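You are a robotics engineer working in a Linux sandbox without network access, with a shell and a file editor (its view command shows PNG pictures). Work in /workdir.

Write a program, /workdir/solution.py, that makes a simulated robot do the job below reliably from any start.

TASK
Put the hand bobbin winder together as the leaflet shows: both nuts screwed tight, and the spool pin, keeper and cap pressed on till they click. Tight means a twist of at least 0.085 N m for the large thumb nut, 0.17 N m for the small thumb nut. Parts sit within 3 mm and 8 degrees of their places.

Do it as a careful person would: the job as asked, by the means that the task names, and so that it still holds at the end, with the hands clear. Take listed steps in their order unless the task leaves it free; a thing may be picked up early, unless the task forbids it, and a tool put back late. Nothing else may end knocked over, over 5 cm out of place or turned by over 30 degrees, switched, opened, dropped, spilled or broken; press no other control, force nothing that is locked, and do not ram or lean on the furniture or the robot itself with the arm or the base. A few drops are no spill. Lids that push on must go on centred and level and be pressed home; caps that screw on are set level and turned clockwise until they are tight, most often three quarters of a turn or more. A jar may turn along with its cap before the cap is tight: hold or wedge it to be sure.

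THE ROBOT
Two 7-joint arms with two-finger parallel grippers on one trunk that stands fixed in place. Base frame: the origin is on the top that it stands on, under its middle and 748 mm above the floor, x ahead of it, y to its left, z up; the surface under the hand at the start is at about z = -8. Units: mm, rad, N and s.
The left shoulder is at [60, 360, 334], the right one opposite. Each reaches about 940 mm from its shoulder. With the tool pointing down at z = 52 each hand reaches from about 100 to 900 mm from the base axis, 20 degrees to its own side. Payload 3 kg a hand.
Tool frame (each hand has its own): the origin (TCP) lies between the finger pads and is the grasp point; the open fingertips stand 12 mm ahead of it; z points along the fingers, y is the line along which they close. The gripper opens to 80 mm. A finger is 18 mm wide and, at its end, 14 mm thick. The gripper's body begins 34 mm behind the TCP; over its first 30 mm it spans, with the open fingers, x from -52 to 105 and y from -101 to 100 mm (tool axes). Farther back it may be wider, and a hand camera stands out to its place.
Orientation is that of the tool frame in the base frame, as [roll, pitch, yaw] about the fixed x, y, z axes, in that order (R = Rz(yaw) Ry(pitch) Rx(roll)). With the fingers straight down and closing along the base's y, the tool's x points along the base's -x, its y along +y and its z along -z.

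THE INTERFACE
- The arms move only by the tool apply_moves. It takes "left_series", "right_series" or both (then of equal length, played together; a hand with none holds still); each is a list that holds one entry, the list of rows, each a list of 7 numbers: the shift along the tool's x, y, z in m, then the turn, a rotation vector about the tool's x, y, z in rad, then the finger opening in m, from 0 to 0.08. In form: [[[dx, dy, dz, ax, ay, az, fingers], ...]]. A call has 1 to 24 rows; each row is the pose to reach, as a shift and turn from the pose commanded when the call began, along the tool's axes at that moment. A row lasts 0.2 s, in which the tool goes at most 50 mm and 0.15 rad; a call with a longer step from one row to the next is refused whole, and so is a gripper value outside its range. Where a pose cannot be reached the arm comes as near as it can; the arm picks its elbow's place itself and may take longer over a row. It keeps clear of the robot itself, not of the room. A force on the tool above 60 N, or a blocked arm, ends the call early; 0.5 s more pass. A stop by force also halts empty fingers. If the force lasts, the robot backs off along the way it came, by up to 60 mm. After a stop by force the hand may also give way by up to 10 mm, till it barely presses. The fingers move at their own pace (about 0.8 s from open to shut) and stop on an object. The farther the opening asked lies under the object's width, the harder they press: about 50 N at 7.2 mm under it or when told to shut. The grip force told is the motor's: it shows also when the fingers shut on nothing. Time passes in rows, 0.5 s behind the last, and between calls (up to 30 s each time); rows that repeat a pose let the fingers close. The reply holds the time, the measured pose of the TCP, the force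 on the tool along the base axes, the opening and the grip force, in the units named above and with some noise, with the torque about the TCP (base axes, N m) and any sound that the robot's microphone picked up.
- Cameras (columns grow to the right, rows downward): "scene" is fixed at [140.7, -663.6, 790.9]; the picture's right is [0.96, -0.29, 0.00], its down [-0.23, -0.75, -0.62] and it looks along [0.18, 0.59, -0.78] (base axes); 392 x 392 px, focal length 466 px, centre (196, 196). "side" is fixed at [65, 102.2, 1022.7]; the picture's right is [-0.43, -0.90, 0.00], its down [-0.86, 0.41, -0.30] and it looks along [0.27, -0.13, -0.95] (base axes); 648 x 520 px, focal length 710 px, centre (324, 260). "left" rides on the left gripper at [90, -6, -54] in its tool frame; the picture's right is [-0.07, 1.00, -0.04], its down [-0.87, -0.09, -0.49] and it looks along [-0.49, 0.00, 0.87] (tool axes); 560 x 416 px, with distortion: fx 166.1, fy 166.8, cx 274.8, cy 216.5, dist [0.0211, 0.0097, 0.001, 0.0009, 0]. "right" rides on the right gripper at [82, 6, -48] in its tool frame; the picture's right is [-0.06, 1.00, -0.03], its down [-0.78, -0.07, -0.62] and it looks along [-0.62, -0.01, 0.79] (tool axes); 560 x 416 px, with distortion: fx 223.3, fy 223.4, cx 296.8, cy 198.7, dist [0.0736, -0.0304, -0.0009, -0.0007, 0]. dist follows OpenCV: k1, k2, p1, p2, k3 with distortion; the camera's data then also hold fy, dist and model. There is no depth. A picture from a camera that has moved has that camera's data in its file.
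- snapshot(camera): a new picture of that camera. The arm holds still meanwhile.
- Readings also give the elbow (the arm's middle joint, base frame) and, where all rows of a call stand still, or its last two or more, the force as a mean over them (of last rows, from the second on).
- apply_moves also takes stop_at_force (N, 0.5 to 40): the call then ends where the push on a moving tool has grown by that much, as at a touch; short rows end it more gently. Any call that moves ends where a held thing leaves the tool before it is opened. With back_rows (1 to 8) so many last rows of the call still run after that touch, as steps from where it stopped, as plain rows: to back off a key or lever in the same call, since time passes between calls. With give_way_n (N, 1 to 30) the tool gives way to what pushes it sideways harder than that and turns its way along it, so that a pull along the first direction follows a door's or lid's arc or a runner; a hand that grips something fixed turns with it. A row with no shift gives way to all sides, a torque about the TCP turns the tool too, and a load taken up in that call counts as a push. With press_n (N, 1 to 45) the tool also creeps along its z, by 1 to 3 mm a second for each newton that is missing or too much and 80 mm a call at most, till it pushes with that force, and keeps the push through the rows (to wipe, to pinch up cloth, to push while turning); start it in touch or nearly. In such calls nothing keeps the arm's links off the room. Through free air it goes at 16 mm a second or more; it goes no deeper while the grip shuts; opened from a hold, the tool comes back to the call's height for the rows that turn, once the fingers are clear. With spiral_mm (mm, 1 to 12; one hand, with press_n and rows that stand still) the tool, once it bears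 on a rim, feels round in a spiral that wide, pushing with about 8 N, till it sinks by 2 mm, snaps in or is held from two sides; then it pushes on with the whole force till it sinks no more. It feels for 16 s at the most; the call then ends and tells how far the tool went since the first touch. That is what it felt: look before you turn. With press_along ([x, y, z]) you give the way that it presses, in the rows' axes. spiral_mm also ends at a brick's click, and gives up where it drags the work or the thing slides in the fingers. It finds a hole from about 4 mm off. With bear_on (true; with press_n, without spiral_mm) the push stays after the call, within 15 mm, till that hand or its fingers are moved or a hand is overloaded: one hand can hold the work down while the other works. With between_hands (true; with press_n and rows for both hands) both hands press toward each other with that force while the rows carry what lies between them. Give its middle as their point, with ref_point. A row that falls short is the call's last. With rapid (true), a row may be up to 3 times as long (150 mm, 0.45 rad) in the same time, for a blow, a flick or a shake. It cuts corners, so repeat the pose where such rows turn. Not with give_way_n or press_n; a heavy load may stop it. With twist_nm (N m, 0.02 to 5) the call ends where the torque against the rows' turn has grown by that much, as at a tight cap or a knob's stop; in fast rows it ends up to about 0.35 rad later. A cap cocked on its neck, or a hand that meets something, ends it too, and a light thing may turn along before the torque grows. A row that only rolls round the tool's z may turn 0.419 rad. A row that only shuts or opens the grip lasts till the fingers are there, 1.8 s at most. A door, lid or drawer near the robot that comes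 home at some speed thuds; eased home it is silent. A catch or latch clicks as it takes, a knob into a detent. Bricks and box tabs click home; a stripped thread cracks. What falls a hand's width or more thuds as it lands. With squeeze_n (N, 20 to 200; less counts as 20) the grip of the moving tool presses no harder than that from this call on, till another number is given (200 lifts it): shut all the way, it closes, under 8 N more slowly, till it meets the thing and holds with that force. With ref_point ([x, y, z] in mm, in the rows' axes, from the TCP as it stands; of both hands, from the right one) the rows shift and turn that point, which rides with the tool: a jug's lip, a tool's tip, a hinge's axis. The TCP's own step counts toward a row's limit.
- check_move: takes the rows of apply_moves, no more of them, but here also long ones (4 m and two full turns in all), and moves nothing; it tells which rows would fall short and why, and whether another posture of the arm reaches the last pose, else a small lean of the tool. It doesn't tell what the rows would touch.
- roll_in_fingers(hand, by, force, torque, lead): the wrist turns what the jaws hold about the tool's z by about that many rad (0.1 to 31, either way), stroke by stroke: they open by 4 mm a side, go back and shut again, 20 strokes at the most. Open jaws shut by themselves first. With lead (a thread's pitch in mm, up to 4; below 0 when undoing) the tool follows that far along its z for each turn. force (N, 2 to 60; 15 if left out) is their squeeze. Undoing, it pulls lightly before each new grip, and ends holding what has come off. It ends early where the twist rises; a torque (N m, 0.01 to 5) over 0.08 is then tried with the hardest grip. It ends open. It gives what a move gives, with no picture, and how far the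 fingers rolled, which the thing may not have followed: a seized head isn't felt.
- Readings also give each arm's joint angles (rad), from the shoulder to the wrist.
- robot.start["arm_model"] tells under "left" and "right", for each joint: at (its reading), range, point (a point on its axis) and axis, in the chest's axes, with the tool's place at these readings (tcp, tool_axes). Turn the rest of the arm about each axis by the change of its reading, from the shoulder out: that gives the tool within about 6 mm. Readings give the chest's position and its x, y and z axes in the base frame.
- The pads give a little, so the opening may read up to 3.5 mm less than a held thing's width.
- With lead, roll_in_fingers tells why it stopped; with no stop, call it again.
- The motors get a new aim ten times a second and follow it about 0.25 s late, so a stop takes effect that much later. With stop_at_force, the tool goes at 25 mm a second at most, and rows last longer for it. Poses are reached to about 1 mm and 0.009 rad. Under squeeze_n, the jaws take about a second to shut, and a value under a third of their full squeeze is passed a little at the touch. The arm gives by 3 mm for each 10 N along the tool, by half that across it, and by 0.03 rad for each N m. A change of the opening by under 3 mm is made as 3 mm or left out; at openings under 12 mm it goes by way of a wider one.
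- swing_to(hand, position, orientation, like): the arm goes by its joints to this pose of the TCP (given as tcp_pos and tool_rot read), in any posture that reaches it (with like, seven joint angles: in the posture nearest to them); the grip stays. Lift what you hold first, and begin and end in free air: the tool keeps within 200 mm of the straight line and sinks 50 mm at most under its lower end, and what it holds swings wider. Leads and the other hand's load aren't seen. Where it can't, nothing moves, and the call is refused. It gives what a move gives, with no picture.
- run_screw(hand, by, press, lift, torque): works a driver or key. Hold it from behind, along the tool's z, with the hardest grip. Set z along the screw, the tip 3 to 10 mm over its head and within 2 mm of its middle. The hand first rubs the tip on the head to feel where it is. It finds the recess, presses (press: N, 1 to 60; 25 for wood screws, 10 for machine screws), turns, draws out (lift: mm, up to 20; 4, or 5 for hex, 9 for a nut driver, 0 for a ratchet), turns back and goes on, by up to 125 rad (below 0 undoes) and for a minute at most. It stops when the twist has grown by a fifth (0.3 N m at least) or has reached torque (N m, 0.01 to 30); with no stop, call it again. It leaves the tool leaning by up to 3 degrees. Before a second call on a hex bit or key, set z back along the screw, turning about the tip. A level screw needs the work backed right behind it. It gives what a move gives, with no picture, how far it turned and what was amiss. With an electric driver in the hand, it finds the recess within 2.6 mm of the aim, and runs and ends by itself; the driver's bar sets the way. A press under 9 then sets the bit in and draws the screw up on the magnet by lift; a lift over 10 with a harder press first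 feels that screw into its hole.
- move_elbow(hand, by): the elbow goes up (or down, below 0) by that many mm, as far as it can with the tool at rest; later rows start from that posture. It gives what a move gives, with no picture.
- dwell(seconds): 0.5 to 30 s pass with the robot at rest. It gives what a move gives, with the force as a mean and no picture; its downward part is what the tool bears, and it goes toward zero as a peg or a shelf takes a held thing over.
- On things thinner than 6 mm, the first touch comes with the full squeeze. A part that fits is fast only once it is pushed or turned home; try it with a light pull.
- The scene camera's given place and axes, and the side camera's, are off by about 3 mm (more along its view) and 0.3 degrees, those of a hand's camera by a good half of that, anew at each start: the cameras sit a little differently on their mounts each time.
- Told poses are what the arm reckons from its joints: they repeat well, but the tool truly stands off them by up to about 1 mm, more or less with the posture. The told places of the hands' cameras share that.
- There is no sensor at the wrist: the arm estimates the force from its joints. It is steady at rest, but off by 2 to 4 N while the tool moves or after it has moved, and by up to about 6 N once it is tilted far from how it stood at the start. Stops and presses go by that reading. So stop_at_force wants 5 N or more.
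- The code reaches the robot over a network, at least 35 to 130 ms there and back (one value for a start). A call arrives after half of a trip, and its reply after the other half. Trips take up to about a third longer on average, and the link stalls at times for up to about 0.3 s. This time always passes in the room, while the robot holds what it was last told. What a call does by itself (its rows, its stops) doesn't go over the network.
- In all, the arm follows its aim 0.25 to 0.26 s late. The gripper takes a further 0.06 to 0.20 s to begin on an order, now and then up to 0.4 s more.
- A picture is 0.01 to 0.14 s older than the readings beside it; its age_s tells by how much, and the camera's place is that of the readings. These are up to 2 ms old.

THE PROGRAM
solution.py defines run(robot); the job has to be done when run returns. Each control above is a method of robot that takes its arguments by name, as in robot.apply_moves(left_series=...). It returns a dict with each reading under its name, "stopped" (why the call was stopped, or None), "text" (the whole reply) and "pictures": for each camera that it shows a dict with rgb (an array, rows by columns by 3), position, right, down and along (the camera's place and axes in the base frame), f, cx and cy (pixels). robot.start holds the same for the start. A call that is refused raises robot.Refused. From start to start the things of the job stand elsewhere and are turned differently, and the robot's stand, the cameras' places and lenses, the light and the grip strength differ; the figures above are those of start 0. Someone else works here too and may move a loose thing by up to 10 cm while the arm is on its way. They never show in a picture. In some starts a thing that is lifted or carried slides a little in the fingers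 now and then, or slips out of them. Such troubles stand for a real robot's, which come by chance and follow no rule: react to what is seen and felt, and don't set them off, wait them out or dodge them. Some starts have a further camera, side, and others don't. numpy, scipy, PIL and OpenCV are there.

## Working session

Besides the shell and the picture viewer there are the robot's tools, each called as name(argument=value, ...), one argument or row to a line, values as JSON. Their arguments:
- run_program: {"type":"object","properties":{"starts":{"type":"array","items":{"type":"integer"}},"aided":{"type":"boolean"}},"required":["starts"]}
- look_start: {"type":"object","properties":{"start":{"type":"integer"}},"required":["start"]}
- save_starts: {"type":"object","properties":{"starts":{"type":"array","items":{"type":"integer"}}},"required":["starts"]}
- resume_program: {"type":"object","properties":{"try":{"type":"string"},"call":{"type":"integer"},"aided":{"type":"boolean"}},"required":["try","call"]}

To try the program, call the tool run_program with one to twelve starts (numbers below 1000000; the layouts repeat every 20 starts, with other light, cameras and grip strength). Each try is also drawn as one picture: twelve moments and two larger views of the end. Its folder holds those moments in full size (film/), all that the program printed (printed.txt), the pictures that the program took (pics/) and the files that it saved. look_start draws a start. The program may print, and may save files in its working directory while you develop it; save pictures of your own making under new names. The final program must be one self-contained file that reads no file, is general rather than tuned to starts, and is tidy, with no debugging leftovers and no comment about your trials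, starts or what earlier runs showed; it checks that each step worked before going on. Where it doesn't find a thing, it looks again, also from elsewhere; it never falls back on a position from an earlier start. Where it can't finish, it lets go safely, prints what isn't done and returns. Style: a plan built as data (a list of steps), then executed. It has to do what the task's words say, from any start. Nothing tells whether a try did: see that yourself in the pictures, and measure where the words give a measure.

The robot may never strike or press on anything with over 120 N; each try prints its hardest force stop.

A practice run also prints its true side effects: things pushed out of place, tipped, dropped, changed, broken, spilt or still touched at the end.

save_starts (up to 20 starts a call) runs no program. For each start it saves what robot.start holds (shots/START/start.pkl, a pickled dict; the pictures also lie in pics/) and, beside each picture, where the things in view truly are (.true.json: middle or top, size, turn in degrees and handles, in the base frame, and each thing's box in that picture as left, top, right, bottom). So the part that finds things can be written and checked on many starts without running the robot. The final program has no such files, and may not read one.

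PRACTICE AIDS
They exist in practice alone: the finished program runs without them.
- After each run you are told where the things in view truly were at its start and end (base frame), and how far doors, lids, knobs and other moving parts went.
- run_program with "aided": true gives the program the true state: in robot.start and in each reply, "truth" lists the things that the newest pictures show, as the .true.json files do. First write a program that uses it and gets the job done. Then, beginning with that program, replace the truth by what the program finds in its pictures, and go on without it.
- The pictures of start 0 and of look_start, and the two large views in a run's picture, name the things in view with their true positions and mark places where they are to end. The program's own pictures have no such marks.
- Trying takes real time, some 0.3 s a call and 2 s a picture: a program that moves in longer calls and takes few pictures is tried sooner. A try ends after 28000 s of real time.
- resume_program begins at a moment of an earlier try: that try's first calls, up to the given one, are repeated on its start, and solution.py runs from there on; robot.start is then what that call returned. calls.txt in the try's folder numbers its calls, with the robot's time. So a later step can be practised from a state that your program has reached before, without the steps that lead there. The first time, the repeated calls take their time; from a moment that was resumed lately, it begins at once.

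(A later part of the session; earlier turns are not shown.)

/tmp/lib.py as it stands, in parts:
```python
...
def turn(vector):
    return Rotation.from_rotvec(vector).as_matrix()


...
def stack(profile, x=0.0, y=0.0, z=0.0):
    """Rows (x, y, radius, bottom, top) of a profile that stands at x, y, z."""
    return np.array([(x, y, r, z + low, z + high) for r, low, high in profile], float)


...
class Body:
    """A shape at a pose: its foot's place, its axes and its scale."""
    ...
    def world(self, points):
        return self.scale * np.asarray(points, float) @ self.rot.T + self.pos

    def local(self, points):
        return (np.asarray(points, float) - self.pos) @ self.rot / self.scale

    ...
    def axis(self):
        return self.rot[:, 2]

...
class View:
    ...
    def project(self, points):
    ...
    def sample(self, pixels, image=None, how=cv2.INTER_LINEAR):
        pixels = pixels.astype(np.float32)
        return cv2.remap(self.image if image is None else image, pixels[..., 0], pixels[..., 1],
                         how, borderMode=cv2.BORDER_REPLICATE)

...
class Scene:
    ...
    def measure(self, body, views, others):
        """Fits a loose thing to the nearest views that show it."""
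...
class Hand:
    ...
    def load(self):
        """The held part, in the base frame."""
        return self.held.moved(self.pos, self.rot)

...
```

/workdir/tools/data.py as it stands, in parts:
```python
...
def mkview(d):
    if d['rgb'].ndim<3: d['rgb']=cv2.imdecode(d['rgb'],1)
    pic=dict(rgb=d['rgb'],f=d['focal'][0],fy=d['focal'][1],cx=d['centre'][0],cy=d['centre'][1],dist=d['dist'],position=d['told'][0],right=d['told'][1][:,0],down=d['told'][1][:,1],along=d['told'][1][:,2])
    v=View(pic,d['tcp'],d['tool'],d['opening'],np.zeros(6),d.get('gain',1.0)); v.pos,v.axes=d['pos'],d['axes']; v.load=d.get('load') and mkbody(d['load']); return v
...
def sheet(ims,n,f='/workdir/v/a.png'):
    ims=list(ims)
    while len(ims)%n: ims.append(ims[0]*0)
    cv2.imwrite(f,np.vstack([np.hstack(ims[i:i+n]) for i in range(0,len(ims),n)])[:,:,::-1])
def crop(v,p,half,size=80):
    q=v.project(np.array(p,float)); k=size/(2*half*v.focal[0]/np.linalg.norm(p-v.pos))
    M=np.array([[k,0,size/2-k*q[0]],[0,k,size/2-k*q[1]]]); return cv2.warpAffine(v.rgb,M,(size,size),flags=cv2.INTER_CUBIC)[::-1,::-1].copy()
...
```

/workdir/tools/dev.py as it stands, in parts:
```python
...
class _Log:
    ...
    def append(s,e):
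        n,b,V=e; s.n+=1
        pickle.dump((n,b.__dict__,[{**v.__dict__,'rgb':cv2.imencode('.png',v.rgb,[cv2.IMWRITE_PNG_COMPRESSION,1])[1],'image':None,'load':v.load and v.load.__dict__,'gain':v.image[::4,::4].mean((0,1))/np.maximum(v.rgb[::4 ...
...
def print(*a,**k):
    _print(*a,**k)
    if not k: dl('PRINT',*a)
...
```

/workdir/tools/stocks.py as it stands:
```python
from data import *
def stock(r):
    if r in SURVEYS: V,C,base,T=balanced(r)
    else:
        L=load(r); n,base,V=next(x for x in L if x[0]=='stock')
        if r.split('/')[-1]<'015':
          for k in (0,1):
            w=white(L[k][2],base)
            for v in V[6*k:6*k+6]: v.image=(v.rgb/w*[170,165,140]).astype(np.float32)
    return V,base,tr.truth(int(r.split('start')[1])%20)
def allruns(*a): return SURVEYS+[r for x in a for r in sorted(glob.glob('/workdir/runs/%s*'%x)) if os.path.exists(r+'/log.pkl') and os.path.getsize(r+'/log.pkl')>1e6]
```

```bash
cd /workdir && sed -n 300,530p src/g_job.py; cat tools/dev.py; cat py dv; cat tools/data.py; cat tools/rebuild.py
```

```text
        else:
            base = self.search_base(hand)
        scene.base = base
        return share > 0.6 and np.linalg.norm(base.pos - before.pos) < 8

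    def aim_at_post(self, hand, step):
        """Carries the part over its post and measures where the post is. Returns its foot."""
        scene = self.scene
        for _ in range(3):
            stance = seat_stance(scene, hand, step, upright_tilt(hand.held))
            if stance is None:
                raise Trouble("there is no room for the hand at its seat")
            over = scene.base.world([*POSTS[step.post][0], step.entry + 26])
            views = self.inspect(hand, over - tool_axes(stance.attitude) @ hand.held.pos, stance.attitude)
            if self.locate_base(hand, views):
                break
        else:
            raise Trouble("the winder's base could not be measured")
        self.sight_load(hand, views[-1])
        foot = scene.base.world([*POSTS[step.post][0], 0])
        shaft = next((s for s in scene.mounted if s.post == step.post and s.part in SHAFTS), None)
        if shaft:
            body, share = fit(scene.seat(shaft), views, (1, 1, 1), (0.03, 0.03, 0), reaches=(7, 4, 2.5, 1.5),
                              others=scene.assembly(shaft))
            if share > 0.4:
                foot[:2] = body.top[:2]
        return foot

    def lower(self, hand, step):
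        """Lets the part down on its post as far as it goes with a light push."""
        def height():
            return (hand.load.pos[2] - foot[2]) / self.scene.scale

        for _ in range(3):
            foot = self.aim_at_post(hand, step)
            hand.settle(foot + UP * (step.entry * self.scene.scale + 3), hand.held.pos)
            over = hand.aim + 15 * UP
            hand.move(hand.aim - UP * (height() - step.rest + 12), step=1.5, stop_at_force=8)
            if height() > step.rest + 2.5:
                self.sight_load(hand, hand.look())
            if height() > max(step.rest + 2.5, step.entry - 2.5):
                hand.push(8, spiral_mm=4)
            elif height() > step.rest + 2.5:
                hand.press([12, 12])
            if height() < np.clip(step.entry - 3, step.rest + 3, step.rest + 8):
                return
            hand.move([*hand.aim[:2], over[2]], step=5)
        raise Trouble("it does not go down on its post")

    def press_home(self, hand, step):
        """Presses harder and harder till it clicks: through the grip, and else on its top.

        A short part is pushed only lightly through the grip, since sliding fingers would strike what is under it.
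        """
        hand.clicked |= self.other(hand).clicked
        if hand.held and not hand.clicked:
            room = hand.load.pos[2] - self.scene.seat(step).pos[2]
            hand.press(self.PRESSES if step.part in SHAFTS else self.PRESSES[:2], depth=room + 3)
        for _ in range(2):
            if not hand.clicked:
                top = self.sight_seated(hand, step, step.entry - step.seat).top
                hand.grip(0, squeeze_n=200)
                self.travel(hand, top + 25 * UP, (hand.attitude[0], 0, 0))
                hand.settle(top + 16 * UP)
                hand.move(top, step=1.5, stop_at_force=8)
                hand.press(self.PRESSES, depth=step.entry - step.seat)
        if not hand.clicked:
            raise Trouble("it did not click")

    def straddle_nut(self, hand, step):
        """Brings the open fingers round the nut's seat. Returns the hand's place and yaw."""
        pos = self.scene.seat(step).at(step.turn_grip) + 12 * UP
        yaw = hand.arm.easy_yaw(pos)
        hand.let_go(grip_width(step, self.scene.scale) + PLAY)
        hand.move([*pos[:2], max(pos[2] + 6, hand.aim[2])], (yaw, 0, 0))
        hand.descend(pos)
        return pos, yaw

    def run_down(self, hand, step):
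        """Spins the nut down its thread till it meets its seat; slippery pads may miss the feel of that."""
        pos, yaw = self.straddle_nut(hand, step)
        for _ in range(self.STROKES):
            hand.swivel(pos, yaw + self.STROKE / 2)
            rose = hand.roll(self.STROKE, step.lead)
            if np.linalg.norm(hand.pos - pos) > 6.5:
                raise Trouble("the hand strayed while turning it")
            if rose:
                break

    def tighten(self, hand, step):
        """Turns the seated nut on, notch by notch, till it has twice borne its twist with some to spare.

        The notches go round the knurl, since the pads bite only here and there. Tells whether the
        nut got tight; it gives up when the base turns along.
        """
        pos, yaw = self.straddle_nut(hand, step)
        base, angle, torques = self.scene.base, 0.6 * step.twist, [0.0]
        for notch, squeeze in enumerate(self.NOTCH_SQUEEZES):
            hand.swivel(pos, yaw + self.KNURL / 2 - notch * angle % self.KNURL)
            torques = sorted([*torques, hand.twist(angle, squeeze)])
            if torques[-2] > step.twist + 0.1 * (1 - notch / len(self.NOTCH_SQUEEZES)):
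                return True
            base, share = fit(base, [hand.look()], (8, 8, 0.5), (0, 0, 0.1), reaches=(16, 9, 5, 2.5, 1.5),
                              others=self.scene.assembly())
            if share < 0.4 or abs(base.rot[:, 0] @ self.scene.base.rot[:, 1]) > 0.06:
                break
        return False

    def bear_on_base(self, hand, step):
        """Holds the base down with the shut fingers, clear of a hand that works on the step's part."""
        stance = hold_stance(self.scene, hand, step)
        if stance is None:
            raise Trouble("there is no room to hold the base")
        hand.grip(0)
        self.travel(hand, stance.pos + 25 * UP, stance.attitude)
        hand.move(stance.pos - 12 * UP, step=2, stop_at_force=8)
        hand.push(20, bear_on=True)

    def screw_tight(self, hand, step):
        """Screws the nut down and tightens it, with the base held if need be. Returns the hand that is over it."""
        self.run_down(hand, step)
        self.sight_seated(hand, step)
        if self.tighten(hand, step):
            return hand
        nut = self.sight_seated(hand, step).pos
        self.park(hand)
        hand, holder = self.hands if nut[1] > self.scene.base.pos[1] else self.hands[::-1]
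        self.bear_on_base(holder, step)
        self.travel(hand, [*nut[:2], self.scene.level + HOVER], (hand.arm.easy_yaw(nut), 0, 0))
        if not self.tighten(hand, step):
            raise Trouble("it did not get tight")
        self.park(holder)
        return hand

    def sight_seated(self, hand, step, tolerance=3.0):
        """Draws the hand back. Returns the part as it is seen on its post, at most so far over its seat."""
        scene = self.scene
        if hand.held:
            hand.let_go(grip_width(step, scene.scale) + PLAY)
        top = max(step.entry, step.seat + HEIGHT[step.part]) * scene.scale
        hand.move([*hand.aim[:2], max(scene.level + top + 30, hand.aim[2])], step=10)
        hand.grip(WIDE_OPEN)
        pos = np.array([*scene.seat(step).pos[:2], max(hand.aim[2], scene.level + 120)])
        for _ in range(2):
            views = self.inspect(hand, pos, hand.attitude)
            if self.locate_base(hand, views):
                break
        seat = scene.seat(step)
        body, share = max((fit(replace(seat, pos=seat.pos + rise * UP), views, (0.7, 0.7, 2), reaches=(5, 3, 1.5),
                               others=scene.assembly(step)) for rise in np.arange(0, tolerance, 3)),
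                          key=lambda result: result[1])
        x, y, z = body.pos - seat.pos
        least = 0.36 if step in scene.mounted else 0.5  # less will do where it was felt to go on
        if share < least or np.hypot(x, y) > max(tolerance, 4) or not -3 < z < tolerance:
            raise Trouble("it is not seen at its place")
        return body

    # ---- the whole step

    def free_hands(self):
        """Sets down what the hands hold and lifts them clear."""
        for hand in self.hands:
            with suppress(*self.mishaps):
                hand.move([*hand.aim[:2], max(hand.aim[2] + 60 * bool(hand.held), self.scene.level + HOVER)], step=10)
        for hand in sorted(self.hands, key=lambda hand: bool(hand.held)):
            with suppress(*self.mishaps):
                if hand.held:
                    self.set_down(hand)
                self.park(hand)

    def bring(self, step):
        """Gets the part on its post. Returns the hand that did it."""
        hand = self.fetch(step)
        for either in self.hands:
            either.clicked = False
        self.lower(hand, step)
        self.scene.mounted.append(step)
        return hand

    def find_on_post(self, step):
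        """After a mishap, looks whether the part is on its post. If so, returns the hand that is over it."""
        def missing():
            return self.wanted().count(step.part) > sum(body.name == step.part for body in scene.loose)

        scene = self.scene
        if step not in scene.mounted and missing() and self.sweeps:
            self.look_around_again(self.sweeps.pop(0))
        scene.mounted = list(self.done)
        if missing():
            options = filter(None, (seat_stance(scene, hand, step, 0.0) for hand in self.hands))
            for stance in sorted(options, key=lambda stance: stance.cost):
                self.park(self.other(stance.hand))
                self.travel(stance.hand, [*stance.pos[:2], scene.level + HOVER + 20], stance.attitude)
                with suppress(Trouble):
                    self.sight_seated(stance.hand, step, (step.entry if step.clicks else step.rest) + 3 - step.seat)
                    scene.mounted.append(step)
                    return stance.hand
        return None

    def carry_out(self, step):
        """Does one step of the plan, in several tries if need be."""
        self.scene.shunned, self.sweeps = [], [0, 50, -60, 25, -30]
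        for attempt in range(7):
            if max(hand.time for hand in self.hands) > self.TIME_LIMIT:
                break
            try:
                if any(hand.held for hand in self.hands):
                    raise Trouble("it could not be set down")
                hand = attempt and self.find_on_post(step) or self.bring(step)
                if step.clicks:
                    self.press_home(hand, step)
                if step.twist:
                    hand = self.screw_tight(hand, step)
                self.sight_seated(hand, step)
                self.done.append(step)
                return
            except self.mishaps as trouble:
                print(f"{step.part}: {trouble}")
                self.scene.shunned += [Stance(2.0, hand, hand.pos, hand.attitude, 0) for hand in self.hands]
                self.free_hands()
        raise Trouble(f"the {step.part} could not be put on")



# ======================= development harness =======================
import pickle, time as _t, traceback
np.set_printoptions(precision=2, suppress=True, linewidth=200)
class _Log:
    def __init__(s): s.n=0; s.f=open('log.pkl','wb')
    def __len__(s): return s.n
    def append(s,e):
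        n,b,V=e; s.n+=1
        pickle.dump((n,b.__dict__,[{**v.__dict__,'rgb':cv2.imencode('.png',v.rgb,[cv2.IMWRITE_PNG_COMPRESSION,1])[1],'image':None,'load':v.load and v.load.__dict__,'gain':v.image[::4,::4].mean((0,1))/np.maximum(v.rgb[::4,::4].mean((0,1)),1e-6)} for v in V]),s.f); s.f.flush()
LOG=_Log(); _F=open('dev.txt','w'); _S=dict(t=0,n=0,truth=[])
def dl(*a):
    print('%4.0f #%d'%(_S['t'],_S['n']),*a,file=_F,flush=True)
def _extra(r):
    return ' | '.join(re.sub(r' in row.*force on the tool changed.*',' by force',l)[:230] for l in r['text'].split('\n') if not re.match(r'(left_|right_|chest|time|stops so far|head pan|left joints|right joints)',l))
class Spy:
    def __init__(s,robot): s._r=robot; s.start=robot.start; s.Refused=robot.Refused
    def __getattr__(s,name):
        f=getattr(s._r,name)
        def g(**k):
            r=f(**k); _S['n']+=1; _S['t']=r.get('time',_S['t'])
            if r.get('truth'): _S['truth']=r['truth']
            if name!='snapshot':
                side=k.get('hand') or ('left' if 'left_series' in k else 'right'); e=_extra(r)
                o={a:b for a,b in k.items() if a in('press_n','spiral_mm','squeeze_n','twist_nm') and b!=45 or a=='press_n'}
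                if e or o or name!='apply_moves': dl('   ',name,side,o or '',r[side+'_tcp_pos'],'F',r[side+'_ft_force'],'M',r[side+'_moment'][2],'w',r[side+'_grip_width'],e)
            return r
        return g
def wrapm(cls,name,after=None,before=None):
    f=getattr(cls,name)
    def g(*a,**k):
        if before: before(*a,**k)
        r=f(*a,**k)
        if after: after(r,*a,**k)
        return r
    setattr(cls,name,g)
def _tr(name,p):
    T=[t for t in _S['truth'] if t['name']==name]
    if not T: return ''
    t=min(T,key=lambda t:np.linalg.norm(t['centre']-p)); return 'TRUE-est %s tilt %s'%((t['centre']-p).round(1),t['tilt'])
_fit=fit
def fit(body,views,*a,**k):
    import sys
    r=_fit(body,views,*a,**k); who=sys._getframe(1).f_code.co_name
    if who not in('measure','<listcomp>','find_base','sight_load'):
        LOG.append((who+' '+body.name,r[0],views))
        d=r[0].pos-body.pos; w=Rotation.from_matrix(r[0].rot@body.rot.T).as_rotvec()*100
        if body.name!='base': d=r[0].middle-body.middle
        if who=='sight_load': d=d@views[0].tool; w=w@views[0].tool
        dl('  fit',len(LOG)-1,who,body.name,'d',d,'w',w,'q %.2f'%r[1],'s %.4f'%r[0].scale if body.name=='base' else _tr(body.name,r[0].middle))
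    return r
def _follow(r,sc,body,views,*a,**k):
    LOG.append(('follow '+body.name,r or body,views)); dl('  follow',len(LOG)-1,body.name,body.middle,'GONE' if r is None else '%s ax %s q %.2f %s'%(r.middle-body.middle,r.axis,sc.measure(r,views,[])[1],_tr(body.name,r.middle)))
wrapm(Scene,'follow',_follow)
wrapm(Scene,'take_stock',lambda r,sc,views,names:(LOG.append(('stock',sc.base,views)),dl('stock',len(LOG)-1,len(sc.loose),'of',len(names),[(b.name[-8:],*b.middle.round().astype(int).tolist(),*'L'*bool(b.lying)) for b in sc.loose])))
wrapm(Job,'carry_out',before=lambda j,st:dl('STEP',st.part))
wrapm(Job,'approach',lambda r,*a:dl('  stance',r[1].hand.side,r[1].pos,r[1].attitude,'cost %.1f'%r[1].cost))
wrapm(Job,'close_on',lambda r,j,h,*a:dl('  held',h.held.pos,'tilt %.3f'%upright_tilt(h.held)))
wrapm(Job,'lower',lambda r,j,h,st:dl('  lowered',j.scene.base.local(h.load.pos),'rest',st.rest,h.attitude))
wrapm(Job,'press_home',lambda r,j,h,st,*a:h.held and dl('  pressed',j.scene.base.local(h.load.pos),'seat',st.seat))
def _inhand(r,h):
    T=[t for t in _S['truth'] if h.held is not None and t['name']==h.held.name]
    if T:
        t=min(T,key=lambda t:np.linalg.norm(t['centre']-h.load.middle)); d=(t['centre']-h.load.middle-3.7*UP*(t['name']=='crank wheel'))@h.rot
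        if np.linalg.norm(d)>1.8 or abs(t['tilt']-np.degrees(np.arccos(h.load.axis[2])))>2.5: dl('  INHAND true-kin (tool)',d.round(1),'tilt',t['tilt'],'kin %.0f'%np.degrees(np.arccos(h.load.axis[2])))
wrapm(Hand,'look',_inhand)
def _sl(j,h,v): _S['hp']=h.held.pos.copy(); LOG.append(('load '+h.held.name,h.load,[v]))
wrapm(Job,'sight_load',lambda r,j,h,v:dl('  sight_load',len(LOG)-1,h.held.pos-_S['hp']),_sl)
_print=print
def print(*a,**k):
    _print(*a,**k)
    if not k: dl('PRINT',*a)
wrapm(Hand,'play',lambda r,h,*a,**k: np.linalg.norm(h.aim-h.pos)>5 and dl('    off aim',h.side,h.pos-h.aim,h.pos,h.attitude,h.joints))
wrapm(Job,'carry_out',lambda r,j,st:_S.setdefault('ok',[]).append(st.part))
_run=run
def run(robot):
    t0=_t.time()
    try: _run(Spy(robot))
    except Exception as e:
        dl(traceback.format_exc()); print('EXC',repr(e)[:200])
    finally:
        print('confirmed',len(_S.get('ok',[])),'real %.0f cpu %.0f mem %d'%(_t.time()-t0,_t.process_time(),__import__('resource').getrusage(0).ru_maxrss/1024))
def _tw(r,h,*a):
    T={t['name']:t['yaw'] for t in _S['truth']}; n='small thumb nut' if a[0]>0.07 else 'large thumb nut'
    dl('  TWIST %.2f'%r,a[1],((T[n]-T['winder base'])%360,T['winder base']) if n in T and 'winder base' in T else '')
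wrapm(Hand,'twist',_tw)
wrapm(Job,'tighten',lambda r,*a:dl('  TIGHT',r))
#!/bin/sh
# run a script from stdin with tools/data.py preloaded
export OMP_NUM_THREADS=1 PYTHONPATH=$PYTHONPATH:/workdir/tools PYTHONDONTWRITEBYTECODE=1
f=$(mktemp /tmp/sXXXX.py); (echo "from data import *"; cat) > $f; cd /workdir; python3 $f "$@"; rm $f
#!/bin/sh
# dv RUN [from-pattern]: compact dev log
sed -n "/${2:-STEP}/,\$p" /workdir/runs/$1/dev.txt | grep -v "^    \|^  File" | sed 's/apply_moves //; s/  */ /g; s/\[ /[/g; s/, /,/g; s/; the commanded pose is now the measured one//' | cut -c1-${W:-210}
import sys,glob,pickle,os,time
sys.path[:0]=['/tmp','/workdir/tools']
os.system('cat /workdir/src/[a-y]_*.py > /tmp/lib_%d.py && mv /tmp/lib_%d.py /tmp/lib.py'%(os.getpid(),os.getpid()))
sys.dont_write_bytecode=True
from lib import *
import lib,tr
np.set_printoptions(precision=2,suppress=True,linewidth=170)
def mkview(d):
    if d['rgb'].ndim<3: d['rgb']=cv2.imdecode(d['rgb'],1)
    pic=dict(rgb=d['rgb'],f=d['focal'][0],fy=d['focal'][1],cx=d['centre'][0],cy=d['centre'][1],dist=d['dist'],position=d['told'][0],right=d['told'][1][:,0],down=d['told'][1][:,1],along=d['told'][1][:,2])
    v=View(pic,d['tcp'],d['tool'],d['opening'],np.zeros(6),d.get('gain',1.0)); v.pos,v.axes=d['pos'],d['axes']; v.load=d.get('load') and mkbody(d['load']); return v
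def mkbody(b): return Body(b['name'],b['pos'],b['rot'],b['scale'],b['rows'])
class load:
    def __init__(s,r):
        if '/' not in r: r='/workdir/runs/'+r
        f=open(r+'/log.pkl','rb'); s.E=[]
        while 1:
            try: e=pickle.load(f)
            except Exception: break
            s.E+=e if isinstance(e,list) else [e]
    def __len__(s): return len(s.E)
    def __getitem__(s,i):
        n,b,V=s.E[i]; return n,mkbody(b),[mkview(dict(v)) for v in V]
SURVEYS=sorted(glob.glob('/workdir/runs/009_*')+glob.glob('/workdir/runs/010_*'))
def survey(r):
    L=load(r); return L[0][2]+L[2][2],L[1][2]+L[3][2],L[1][1],pickle.load(open(r+'/truth.pkl','rb'))
def sheet(ims,n,f='/workdir/v/a.png'):
    ims=list(ims)
    while len(ims)%n: ims.append(ims[0]*0)
    cv2.imwrite(f,np.vstack([np.hstack(ims[i:i+n]) for i in range(0,len(ims),n)])[:,:,::-1])
def crop(v,p,half,size=80):
    q=v.project(np.array(p,float)); k=size/(2*half*v.focal[0]/np.linalg.norm(p-v.pos))
    M=np.array([[k,0,size/2-k*q[0]],[0,k,size/2-k*q[1]]]); return cv2.warpAffine(v.rgb,M,(size,size),flags=cv2.INTER_CUBIC)[::-1,::-1].copy()
def overlay(v,P,pad=15,size=300):
    q=v.project(P); lo=q.min(0)-pad; hi=q.max(0)+pad; k=size/(hi-lo).max(); m=(lo+hi)/2
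    M=np.array([[k,0,size/2-k*m[0]],[0,k,size/2-k*m[1]]])
    im=cv2.warpAffine(v.rgb,M,(size,size),flags=cv2.INTER_CUBIC); im=(255*(im/255.)**0.75).astype(np.uint8)
    for p in q*k+M[:,2]: im[min(size-1,int(round(p[1]))),min(size-1,int(round(p[0])))]=(0,255,0)
    return im[::-1,::-1].copy()
def show(b,v,size=300,others=()):
    P=outline(b,v,others)[0]
    return overlay(v,b.world(P),size=size) if len(P)>1 else np.zeros((size,size,3),np.uint8)
def white(C,base):
    P=base.world([(x,y,21) for x in range(-100,101,20) for y in (-55,-10,15,55)])
    return np.median(np.vstack([v.sample(v.project(P)[None])[0][v.sees(P)] for v in C]),0)
def balanced(r):
    V,C,base,T=survey(r)
    for k in (0,6):
        w=white(C[k:k+6],base)
        for v in V[k:k+6]+C[k:k+6]: v.image=(v.image/w*[170,165,140]).astype(np.float32)
    return V,C,base,T
from stocks import *
def rebuild(r,nsteps,last=-1):
    """scene as at the first stock, then with nsteps mounted and the stock views number `last`"""
    L=load(r); S=[i for i,e in enumerate(L.E) if e[0]=='stock']
    n,base,V=L[S[0]]; sc=Scene(base,V); sc.take_stock(V,[s.part for s in PLAN]+['holder']*2); sc.note_fixtures()
    sc.mounted=PLAN[:nsteps]
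    n,sc.base,V=L[S[last]]; sc.take_stock(V,[s.part for s in PLAN[nsteps:]])
    return sc,V,L
class FakeRobot:
    def __init__(s,k): s.start=tr.start(k%20)
def hands(k): R=FakeRobot(k); return [Hand(R,'left'),Hand(R,'right')]
```

```bash
cd /workdir && cat /tmp/sp1.py /tmp/sp2.py; ls runs | tail -30; df -h . | tail -1
```

```text
from multiprocessing import Pool
S=pickle.load(open('/workdir/v/springs.pkl','rb'))
sc=pickle.load(open('/workdir/v/scenes/0.pkl','rb')); sc.mounted=[]
def one(k):
    r,i,e=S[k]; b=mkbody(e[1]); V=[mkview(dict(v)) for v in e[2]]
    m=b.middle.copy()
    if k==52: m+=(0.4,4.6,9.2)
    if k in(48,): m+=(-2,-0.7,-1.3)
    if k==51: m+=(-3.7,1,1.8)
    u=Body(b.name,m-7.8*b.scale*UP,np.eye(3),b.scale)
    U=sc.measure_closely(u,V,[]) if 0 else sc.best_fit([replace(u,pos=u.pos+[*o,0]) for o in [(0,0),*lattice((-2.5,2.5),(-2.5,2.5))]],V,[])
    Ls=[]
    for h in np.arange(0,np.pi,np.pi/10):
        rot=turn([0,0,h])@turn([0,np.pi/2,0]); Ls.append(sc.measure(Body(b.name,m-8.5*b.scale*rot[:,2],rot,b.scale),V,[]))
    return U,Ls
with Pool(2) as p: R=p.map(one,range(len(S)))
pickle.dump(R,open('/workdir/v/springfits.pkl','wb'))
S=pickle.load(open('/workdir/v/springs.pkl','rb')); R=pickle.load(open('/workdir/v/springfits.pkl','rb'))
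def ribbing(body, views):
    tot=0
    for view in views:
        eye = body.local(view.pos); a0=np.arctan2(eye[1],eye[0])
        angle, height = np.meshgrid(a0+np.linspace(-0.8,0.8,9), np.arange(2.5, 14.6, 0.75))
        p=body.world(np.stack([7*np.cos(angle),7*np.sin(angle),height],-1))
        g=view.sample(view.project(p)).sum(-1).mean(1)
        tot+=np.median(abs(g[4:]-2*g[2:-2]+g[:-4]))/g.mean()
    return tot
ims=[]
for k,((r,i,e),(U,Ls)) in enumerate(zip(S,R)):
  if 14<=k<=19 or 50<=k<=54:
    V=[mkview(dict(v)) for v in e[2]]
    print(k,' '.join('%d:%.0f/%.0f'%(np.degrees(np.arctan2(*b.axis[1::-1]))%180,100*q,100*ribbing(b,V[-2:])) for b,q in Ls))
    b=max(Ls,key=lambda x:x[1])[0]; ims+=[show(b,V[-2],150)]
sheet(ims,6)
034_start132
034_start135
034_start136
034_start137
035_start137
036_start137
037_start137
038_start137
039_start137
040_start135
041_start135
042_start135
043_start135
044_start135
045_start120
045_start121
045_start123
045_start132
045_start135
045_start137
045_start74
045_start77
046_start141
046_start144
046_start146
046_start149
046_start150
046_start153
046_start155
046_start158
/dev/vda        252G  9.1G   73G  12% /
```

```bash
cd /workdir && cat tools/ed.py && grep -h "fit .* <genexpr>" runs/0{29,34,45,46}_*/dev.txt | awk '{for(i=1;i<=NF;i++) if($i=="q") q=$(i+1); n=$6" "$7; if($8!="d") n=n" "$8; a[n]=a[n]" "q} END{for(k in a) print k":"a[k]}' | python3 -c "
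import sys
for l in sys.stdin:
    k,v=l.split(':'); v=sorted(map(float,v.split())); print(k,len(v),v[:8],v[len(v)//2],v[-1])"
```

```text
import re
def sub(f,a,b,n=1):
    f=f if '/' in f else __import__('glob').glob('/workdir/src/%s_*.py'%f)[0]
    s=open(f).read(); assert s.count(a)>=1,(f,a); open(f,'w').write(s.replace(a,b,n))
def func(f,name,new):
    "replace a def (function or method) by new text"
    f=__import__('glob').glob('/workdir/src/%s_*.py'%f)[0]; s=open(f).read()
    m=re.search(r'^( *)def %s\(.*\n(?:(?:\1 +.*)?\n)*?(?=\n*(?:^ {0,%s}\S|\Z))'%(name,'4' if re.search(r'^    def %s\('%name,s,re.M) else '0'),s,re.M); assert m,name
    open(f,'w').write(s[:m.start()]+new.lstrip('\n')+s[m.end():])
crank wheel 32 [0.7, 0.7, 0.71, 0.73, 0.73, 0.73, 0.73, 0.74] 0.79 0.87
large spool 20 [0.28, 0.28, 0.29, 0.33, 0.63, 0.66, 0.67, 0.68] 0.73 0.83
long-arm bobbin 32 [0.71, 0.74, 0.77, 0.77, 0.77, 0.78, 0.8, 0.8] 0.85 0.92
small thumb nut 56 [0.71, 0.72, 0.74, 0.75, 0.76, 0.77, 0.78, 0.8] 0.85 0.93
spool cap 61 [0.23, 0.25, 0.25, 0.28, 0.28, 0.29, 0.38, 0.41] 0.77 0.91
bobbin keeper 124 [0.29, 0.31, 0.32, 0.36, 0.36, 0.36, 0.36, 0.37] 0.89 0.98
drive spindle 32 [0.73, 0.74, 0.76, 0.76, 0.78, 0.78, 0.78, 0.78] 0.84 0.92
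tension spring 35 [0.34, 0.37, 0.43, 0.44, 0.45, 0.48, 0.53, 0.55] 0.69 0.85
large thumb nut 65 [0.68, 0.68, 0.7, 0.71, 0.71, 0.71, 0.71, 0.71] 0.8 0.94
spool pin 16 [0.75, 0.76, 0.77, 0.78, 0.79, 0.79, 0.8, 0.8] 0.8 0.87
tension disc 66 [0.54, 0.54, 0.57, 0.58, 0.58, 0.6, 0.61, 0.61] 0.74 0.89
```

```bash
cd /workdir && ./dv 046_start153 "STEP tension spring" | head -70; cat tools/holdreg.py; cat tools/reg.py
```

```text
 802 #441 STEP tension spring
 809 #444 swing_to left [454.4,452.8,139.7] F [0.8,2.9,0.2] M -0.25 w 80.0 
 813 #450 follow 54 tension spring [456.78 453.42 14.47] [1.28 0.28 -1.15] ax [-1. -0.03 -0.05] q 0.51 TRUE-est [-2.1 -0.7 -1.3] tilt 0
 813 #450 stance left [455.76 453.62 20.78] [0.03 0.3 0. ] cost 2.6
 822 #455 left {'squeeze_n': 20} [455.7,454.0,20.7] F [1.1,1.9,0.2] M -0.02 w 13.7 
 822 #455 held [-7.35 -0. 9.52] tilt -1.330
 823 #456 PRINT tension spring: it lay on its side and has to be stood up first
 834 #460 swing_to left [455.2,-114.9,139.6] F [-0.7,0.4,-0.5] M -0.19 w 13.7 
 839 #462 left [455.5,-116.0,20.7] F [-0.3,0.5,0.9] M 0.11 w 13.7 stopped by force
 849 #466 swing_to left [360.5,619.7,290.0] F [-0.3,0.8,-0.4] M 0.18 w 25.6 
 853 #468 swing_to left [359.8,619.2,290.1] F [-0.3,1.1,0.9] M 0.05 w 25.6 
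 856 #469 swing_to left [359.3,619.0,290.5] F [-0.3,1.2,-0.1] M 0.21 w 25.6 
 863 #471 swing_to left [455.8,-116.0,140.4] F [0.8,1.4,-1.0] M -0.11 w 80.0 
 866 #477 follow 55 tension spring [455.58 -115.55 12.21] GONE
 872 #483 follow 56 tension spring [455.58 -115.55 12.21] [89.7 23.09 -0.89] ax [-0.11 -0.99 0. ] q 0.66 TRUE-est [-2.3 0.5 0.7] tilt 90
 885 #491 swing_to left [339.6,260.1,194.8] F [0.2,-2.2,1.8] M 0.12 w 80.0 
 895 #501 swing_to left [360.1,619.1,290.2] F [1.4,0.9,1.5] M 0.17 w 80.0 
 899 #503 swing_to right [360.2,-620.3,289.8] F [0.2,-0.8,-1.8] M 0.09 w 80.0 
 905 #505 swing_to right [470.1,-79.9,194.8] F [0.6,-1.2,-1.5] M -0.19 w 80.0 
 916 #517 stock 57 2 of 2 [('humb nut',493,-313,11),('n spring',539,-92,12)]
 922 #518 swing_to right [360.4,-620.4,289.7] F [-1.1,0.3,0.3] M -0.02 w 80.0 
 924 #519 swing_to left [360.1,619.1,290.2] F [1.4,0.5,0.8] M 0.12 w 80.0 
 933 #521 swing_to left [539.4,-91.6,139.1] F [1.2,0.7,-1.0] M -0.1 w 80.0 
 937 #527 follow 58 tension spring [539.4 -91.68 11.98] [7.32 -1.32 -1.76] ax [-1. 0. 0.04] q 0.47 TRUE-est [-3.7 1. 1.8] tilt 90
 937 #527 stance left [543.45 -92.99 20.78] [-0. 0.3 0. ] cost 4.7
 950 #533 left {'squeeze_n': 20} [543.2,-92.8,20.6] F [0.7,1.6,1.0] M 0.04 w 15.1 
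 950 #533 held [-7.29 -0. 13.46] tilt -1.227
 952 #534 PRINT tension spring: it lay on its side and has to be stood up first
 966 #539 left [456.1,-117.6,20.5] F [-0.9,-0.5,1.0] M -0.01 w 15.1 stopped by force
 976 #543 swing_to left [359.8,619.9,290.0] F [0.8,-0.1,-0.5] M 0.05 w 27.1 
 980 #545 swing_to left [359.9,620.0,290.0] F [0.6,0.6,1.2] M 0.11 w 27.1 
 983 #546 swing_to left [360.1,619.8,289.6] F [0.6,1.5,0.6] M 0.16 w 27.1 
 990 #548 swing_to left [456.5,-114.6,139.8] F [0.1,0.5,0.2] M -0.16 w 79.6 
 993 #554 follow 59 tension spring [456.45 -114.47 12.21] [-1.8 0.87 -9.41] ax [-0.05 -1. -0.01] q 0.60 TRUE-est [0.4 4.6 9.2] tilt 90
1007 #562 swing_to left [339.8,310.4,194.9] F [0.1,-0.1,1.7] M 0.25 w 79.6 
1017 #572 swing_to left [359.9,619.7,289.6] F [1.0,0.6,1.2] M 0.11 w 79.6 
1020 #574 swing_to right [360.6,-620.5,289.5] F [-0.7,-0.5,0.8] M 0.08 w 80.0 
1026 #576 swing_to right [470.2,-129.8,195.4] F [-0.4,-0.8,-1.4] M -0.17 w 80.0 
1038 #589 stock 60 2 of 2 [('humb nut',493,-313,11),('n spring',455,-110,12)]
1045 #590 swing_to right [360.5,-620.5,290.3] F [0.0,-0.4,-1.3] M -0.06 w 80.0 
1048 #591 swing_to left [360.0,619.6,289.3] F [0.8,0.5,0.9] M 0.01 w 79.6 
1055 #593 swing_to left [454.4,-110.6,139.9] F [0.5,0.5,-0.3] M -0.09 w 79.6 
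1058 #599 follow 61 tension spring [454.61 -110.42 11.99] [-0.74 0.51 -0.53] ax [0. 0. 1.] q 0.53 TRUE-est [1.1 0.9 0.5] tilt 90
1058 #599 stance left [453.87 -109.92 18.87] [-1.86 -0. 0. ] cost 2.2
1071 #605 left {'squeeze_n': 20} [453.8,-109.7,19.3] F [0.4,0.0,0.1] M 0.13 w 15.1 
1071 #605 held [-0.26 0. 15.29] tilt -0.005
1077 #610 INHAND true-kin (tool) [2.7 -0.3 -0.5] tilt 90 kin 0
1078 #612 INHAND true-kin (tool) [2.6 -0.4 -0.5] tilt 90 kin 0
1078 #612 fit 62 locate_base base d [0.29 -0.36 -0.58] w [0. 0. 0.17] q 0.84 s 0.9581
1078 #612 sight_load 63 [0. 0. 0.]
1093 #620 left [322.6,142.6,88.6] F [0.8,0.3,1.4] M -0.01 w 15.1 stopped by force
1093 #621 INHAND true-kin (tool) [2.6 -0.4 -1.2] tilt 90 kin 0
1093 #621 sight_load 64 [-0.02 -0. 2.54]
1095 #622 left {'press_n': 12} [322.7,142.5,88.4] F [-0.4,-0.5,12.2] M -0.02 w 15.1 
1097 #623 left {'press_n': 12} [322.8,142.6,88.4] F [-0.1,-0.4,12.2] M -0.03 w 15.1 
1101 #627 INHAND true-kin (tool) [2.7 -0.8 -4. ] tilt 90 kin 0
1102 #629 INHAND true-kin (tool) [2.6 0. -3.5] tilt 90 kin 0
1102 #629 fit 65 locate_base base d [0.26 -0.07 -0.11] w [0. 0. 0.06] q 0.82 s 0.9587
1102 #629 sight_load 66 [0. 0. 0.]
1117 #637 left [323.3,143.0,88.4] F [0.6,0.6,-0.3] M 0.05 w 15.1 stopped by force
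1117 #638 INHAND true-kin (tool) [2.2 -0.1 -4. ] tilt 90 kin 0
1117 #638 sight_load 67 [0. 0. 0.]
1119 #639 left {'press_n': 12} [323.3,142.8,88.3] F [0.0,3.1,13.7] M 0.05 w 15.1 
1121 #640 left {'press_n': 12} [323.2,142.9,88.3] F [2.5,-0.9,9.6] M 0.06 w 15.1 
1125 #644 INHAND true-kin (tool) [2. -1. -3.7] tilt 90 kin 0
1126 #646 INHAND true-kin (tool) [2. -0.4 -3.6] tilt 90 kin 0
1126 #646 fit 68 locate_base base d [-0.14 -0.18 -0.08] w [0. 0. -0.15] q 0.82 s 0.9594
1126 #646 sight_load 69 [0. 0. 0.]
1141 #654 left [323.2,142.2,87.9] F [0.2,0.9,0.3] M 0.19 w 15.1 stopped by force
1141 #655 INHAND true-kin (tool) [2.2 -1. -4.5] tilt 90 kin 0
from rebuild import *
for k in range(20):
    sc=pickle.load(open('/workdir/v/scenes/%d.pkl'%k,'rb')); H=hands(k); out=[]; t=time.time()
    for st in PLAN:
        b=next(b for b in sc.loose if b.name==st.part); sc.loose.remove(b); sc.mounted.append(st)
        if st.twist:
            nut=sc.seat(st).pos; hand,holder=H if nut[1]>sc.base.pos[1] else H[::-1]
            s=hold_stance(sc,holder,st); p=sc.seat(st).at(st.turn_grip)+12*UP
            ok=all(hand.reaches(q,(hand.arm.easy_yaw(p)+d,0,0)) for d in (-0.4,0.4) for q in (p,p+70*UP))
            out.append('%s %s | %s'%(hand.side[0],ok,s and '%.1f %s %s'%(s.cost,sc.base.local(s.pos).round(),s.attitude)))
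    print(k,*out,round(time.time()-t,1))
from stocks import *
from multiprocessing import Pool
names=[s.part for s in PLAN]+['holder']*2
def one(r):
    V,base,T=stock(r)
    C={}; g0=Scene.guesses
    def g(s,name,*a):
        for c,b in g0(s,name,*a):
            if any(x['name']==name and np.linalg.norm((x['centre']-b.middle)[:2])<12 for x in T): C[name]=max(C.get(name,0),c)
            yield c,b
    Scene.guesses=g
    t=time.time(); sc=Scene(base,V); sc.take_stock(V,names); out=[]; Scene.guesses=g0
    for b in sc.loose:
        if b.name!='holder':
            e=min(np.linalg.norm((x['centre']-b.middle)[:2]) for x in T if x['name']==b.name)
            if e>3 or b.lying!=(b.name=='spool pin'): out.append((b.name,round(e),bool(b.lying)))
    lf=[x for x in T if 'leaflet' in x['name']][0]
    return r[-11:],len(sc.loose),out,set(names)-{b.name for b in sc.loose} or '',sc.leaflet.flat(np.array(lf['centre'])).round(),round(time.time()-t),' '.join('%2d'%(100*C.get(n,0)) for n in list(LOOKS)[:-1])
print(list(LOOKS))
with Pool(2) as p:
    for x in p.imap(one,[r for r in allruns(*sys.argv[1:]) if any(r.split('/')[-1].startswith(a) for a in sys.argv[1:])]): print(*x,flush=True)
```

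```bash
cd /workdir && ./py <<'E'
S=pickle.load(open('/workdir/v/springs.pkl','rb')); R=pickle.load(open('/workdir/v/springfits.pkl','rb'))
ims=[]
for k in (0,5,22,30,40,48,14,16,18,50,52,53):
    r,i,e=S[k]; V=[mkview(dict(v)) for v in e[2]]; b=R[k][0][0]
    ims+=[crop(v,b.middle,16,110) for v in V[-2:]]
    print(k,r[-12:],len(V),'up %.2f'%R[k][0][1],'ly %.2f'%max(q for _,q in R[k][1]))
sheet(ims,12)
E
```

```text
0 024_start53 3 up 0.78 ly 0.59
5 029_start72 3 up 0.92 ly 0.70
22 030_start103 3 up 0.75 ly 0.72
30 034_start132 3 up 0.90 ly 0.69
40 045_start74 3 up 0.75 ly 0.69
48 046_start153 3 up 0.73 ly 0.67
14 030_start101 3 up 0.51 ly 0.74
16 030_start101 3 up 0.50 ly 0.67
18 030_start101 3 up 0.42 ly 0.62
50 046_start153 3 up 0.45 ly 0.56
52 046_start153 3 up 0.48 ly 0.68
53 046_start153 3 up 0.53 ly 0.55
```

View /workdir/v/a.png

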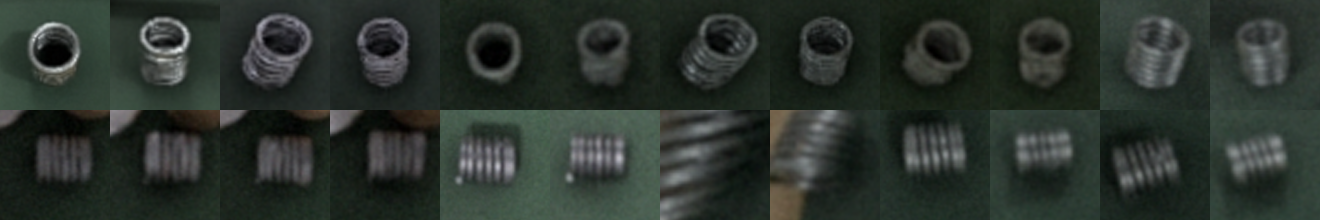

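```bash
cd /workdir && ./py <<'E'
S=pickle.load(open('/workdir/v/springs.pkl','rb')); R=pickle.load(open('/workdir/v/springfits.pkl','rb'))
sc=pickle.load(open('/workdir/v/scenes/0.pkl','rb')); sc.mounted=[]
def ribbing(body, views):
    tot=0
    for view in views:
        eye = body.local(view.pos); a0=np.arctan2(eye[1],eye[0])
        angle, height = np.meshgrid(a0+np.linspace(-0.8,0.8,9), np.arange(2.5, 14.6, 0.75))
        p=body.world(np.stack([7*np.cos(angle),7*np.sin(angle),height],-1))
        g=view.sample(view.project(p)).sum(-1).mean(1)
        tot+=np.median(abs(g[4:]-2*g[2:-2]+g[:-4]))/g.mean()
    return tot
for k in (14,15,16,17,18,19,50,51,52,53,54,22,48):
    r,i,e=S[k]; V=[mkview(dict(v)) for v in e[2]]; 
    m=max(R[k][1],key=lambda x:x[1]+ribbing(x[0],V[-2:]))[0].middle
    out=[]
    for h in np.arange(0,np.pi,np.pi/8):
        rot=turn([0,0,h])@turn([0,np.pi/2,0]); s=R[k][0][0].scale
        b,q=sc.measure(Body('tension spring',m-8.5*s*rot[:,2],rot,s,stack([(7.2,0,17.2)])),V,[])
        out.append('%d:%.0f/%.0f'%(np.degrees(np.arctan2(*b.axis[1::-1]))%180,100*q,100*ribbing(b,V[-2:])))
    print(k,*out)
E
```

```text
14 20:58/45 26:60/39 25:62/54 72:47/13 98:49/16 112:65/11 132:39/8 161:47/9
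15 20:69/52 22:64/51 24:67/49 63:42/14 97:54/11 113:66/10 138:45/9 160:53/9
16 17:55/25 23:46/43 24:51/40 56:42/10 97:45/10 110:59/13 134:43/10 164:37/11
17 20:63/53 23:54/63 26:48/55 68:38/12 100:52/14 116:63/19 120:57/12 159:40/18
18 177:60/71 2:59/75 37:36/15 66:36/11 87:49/19 106:46/10 139:41/18 164:53/29
19 0:56/75 4:59/77 49:36/13 71:43/22 88:52/31 106:36/14 135:40/13 166:53/49
50 179:40/15 21:37/13 45:43/18 69:51/83 81:49/92 112:48/30 140:39/9 165:47/11
51 2:40/9 20:38/10 54:54/7 73:47/14 87:54/12 115:43/6 149:48/9 159:52/9
52 177:59/72 7:43/55 55:46/6 69:47/9 93:57/19 110:50/6 136:46/11 175:61/68
53 171:57/48 14:40/9 48:46/6 69:51/7 87:53/14 101:47/10 152:44/21 169:52/38
54 165:49/214 5:41/49 55:50/17 74:57/17 75:54/20 98:39/19 136:41/53 160:40/200
22 3:51/33 29:41/32 45:54/25 62:43/37 92:50/44 106:56/39 129:51/44 160:49/42
48 179:52/7 15:45/9 52:49/22 66:54/24 90:47/38 111:43/29 144:67/11 154:56/10
```

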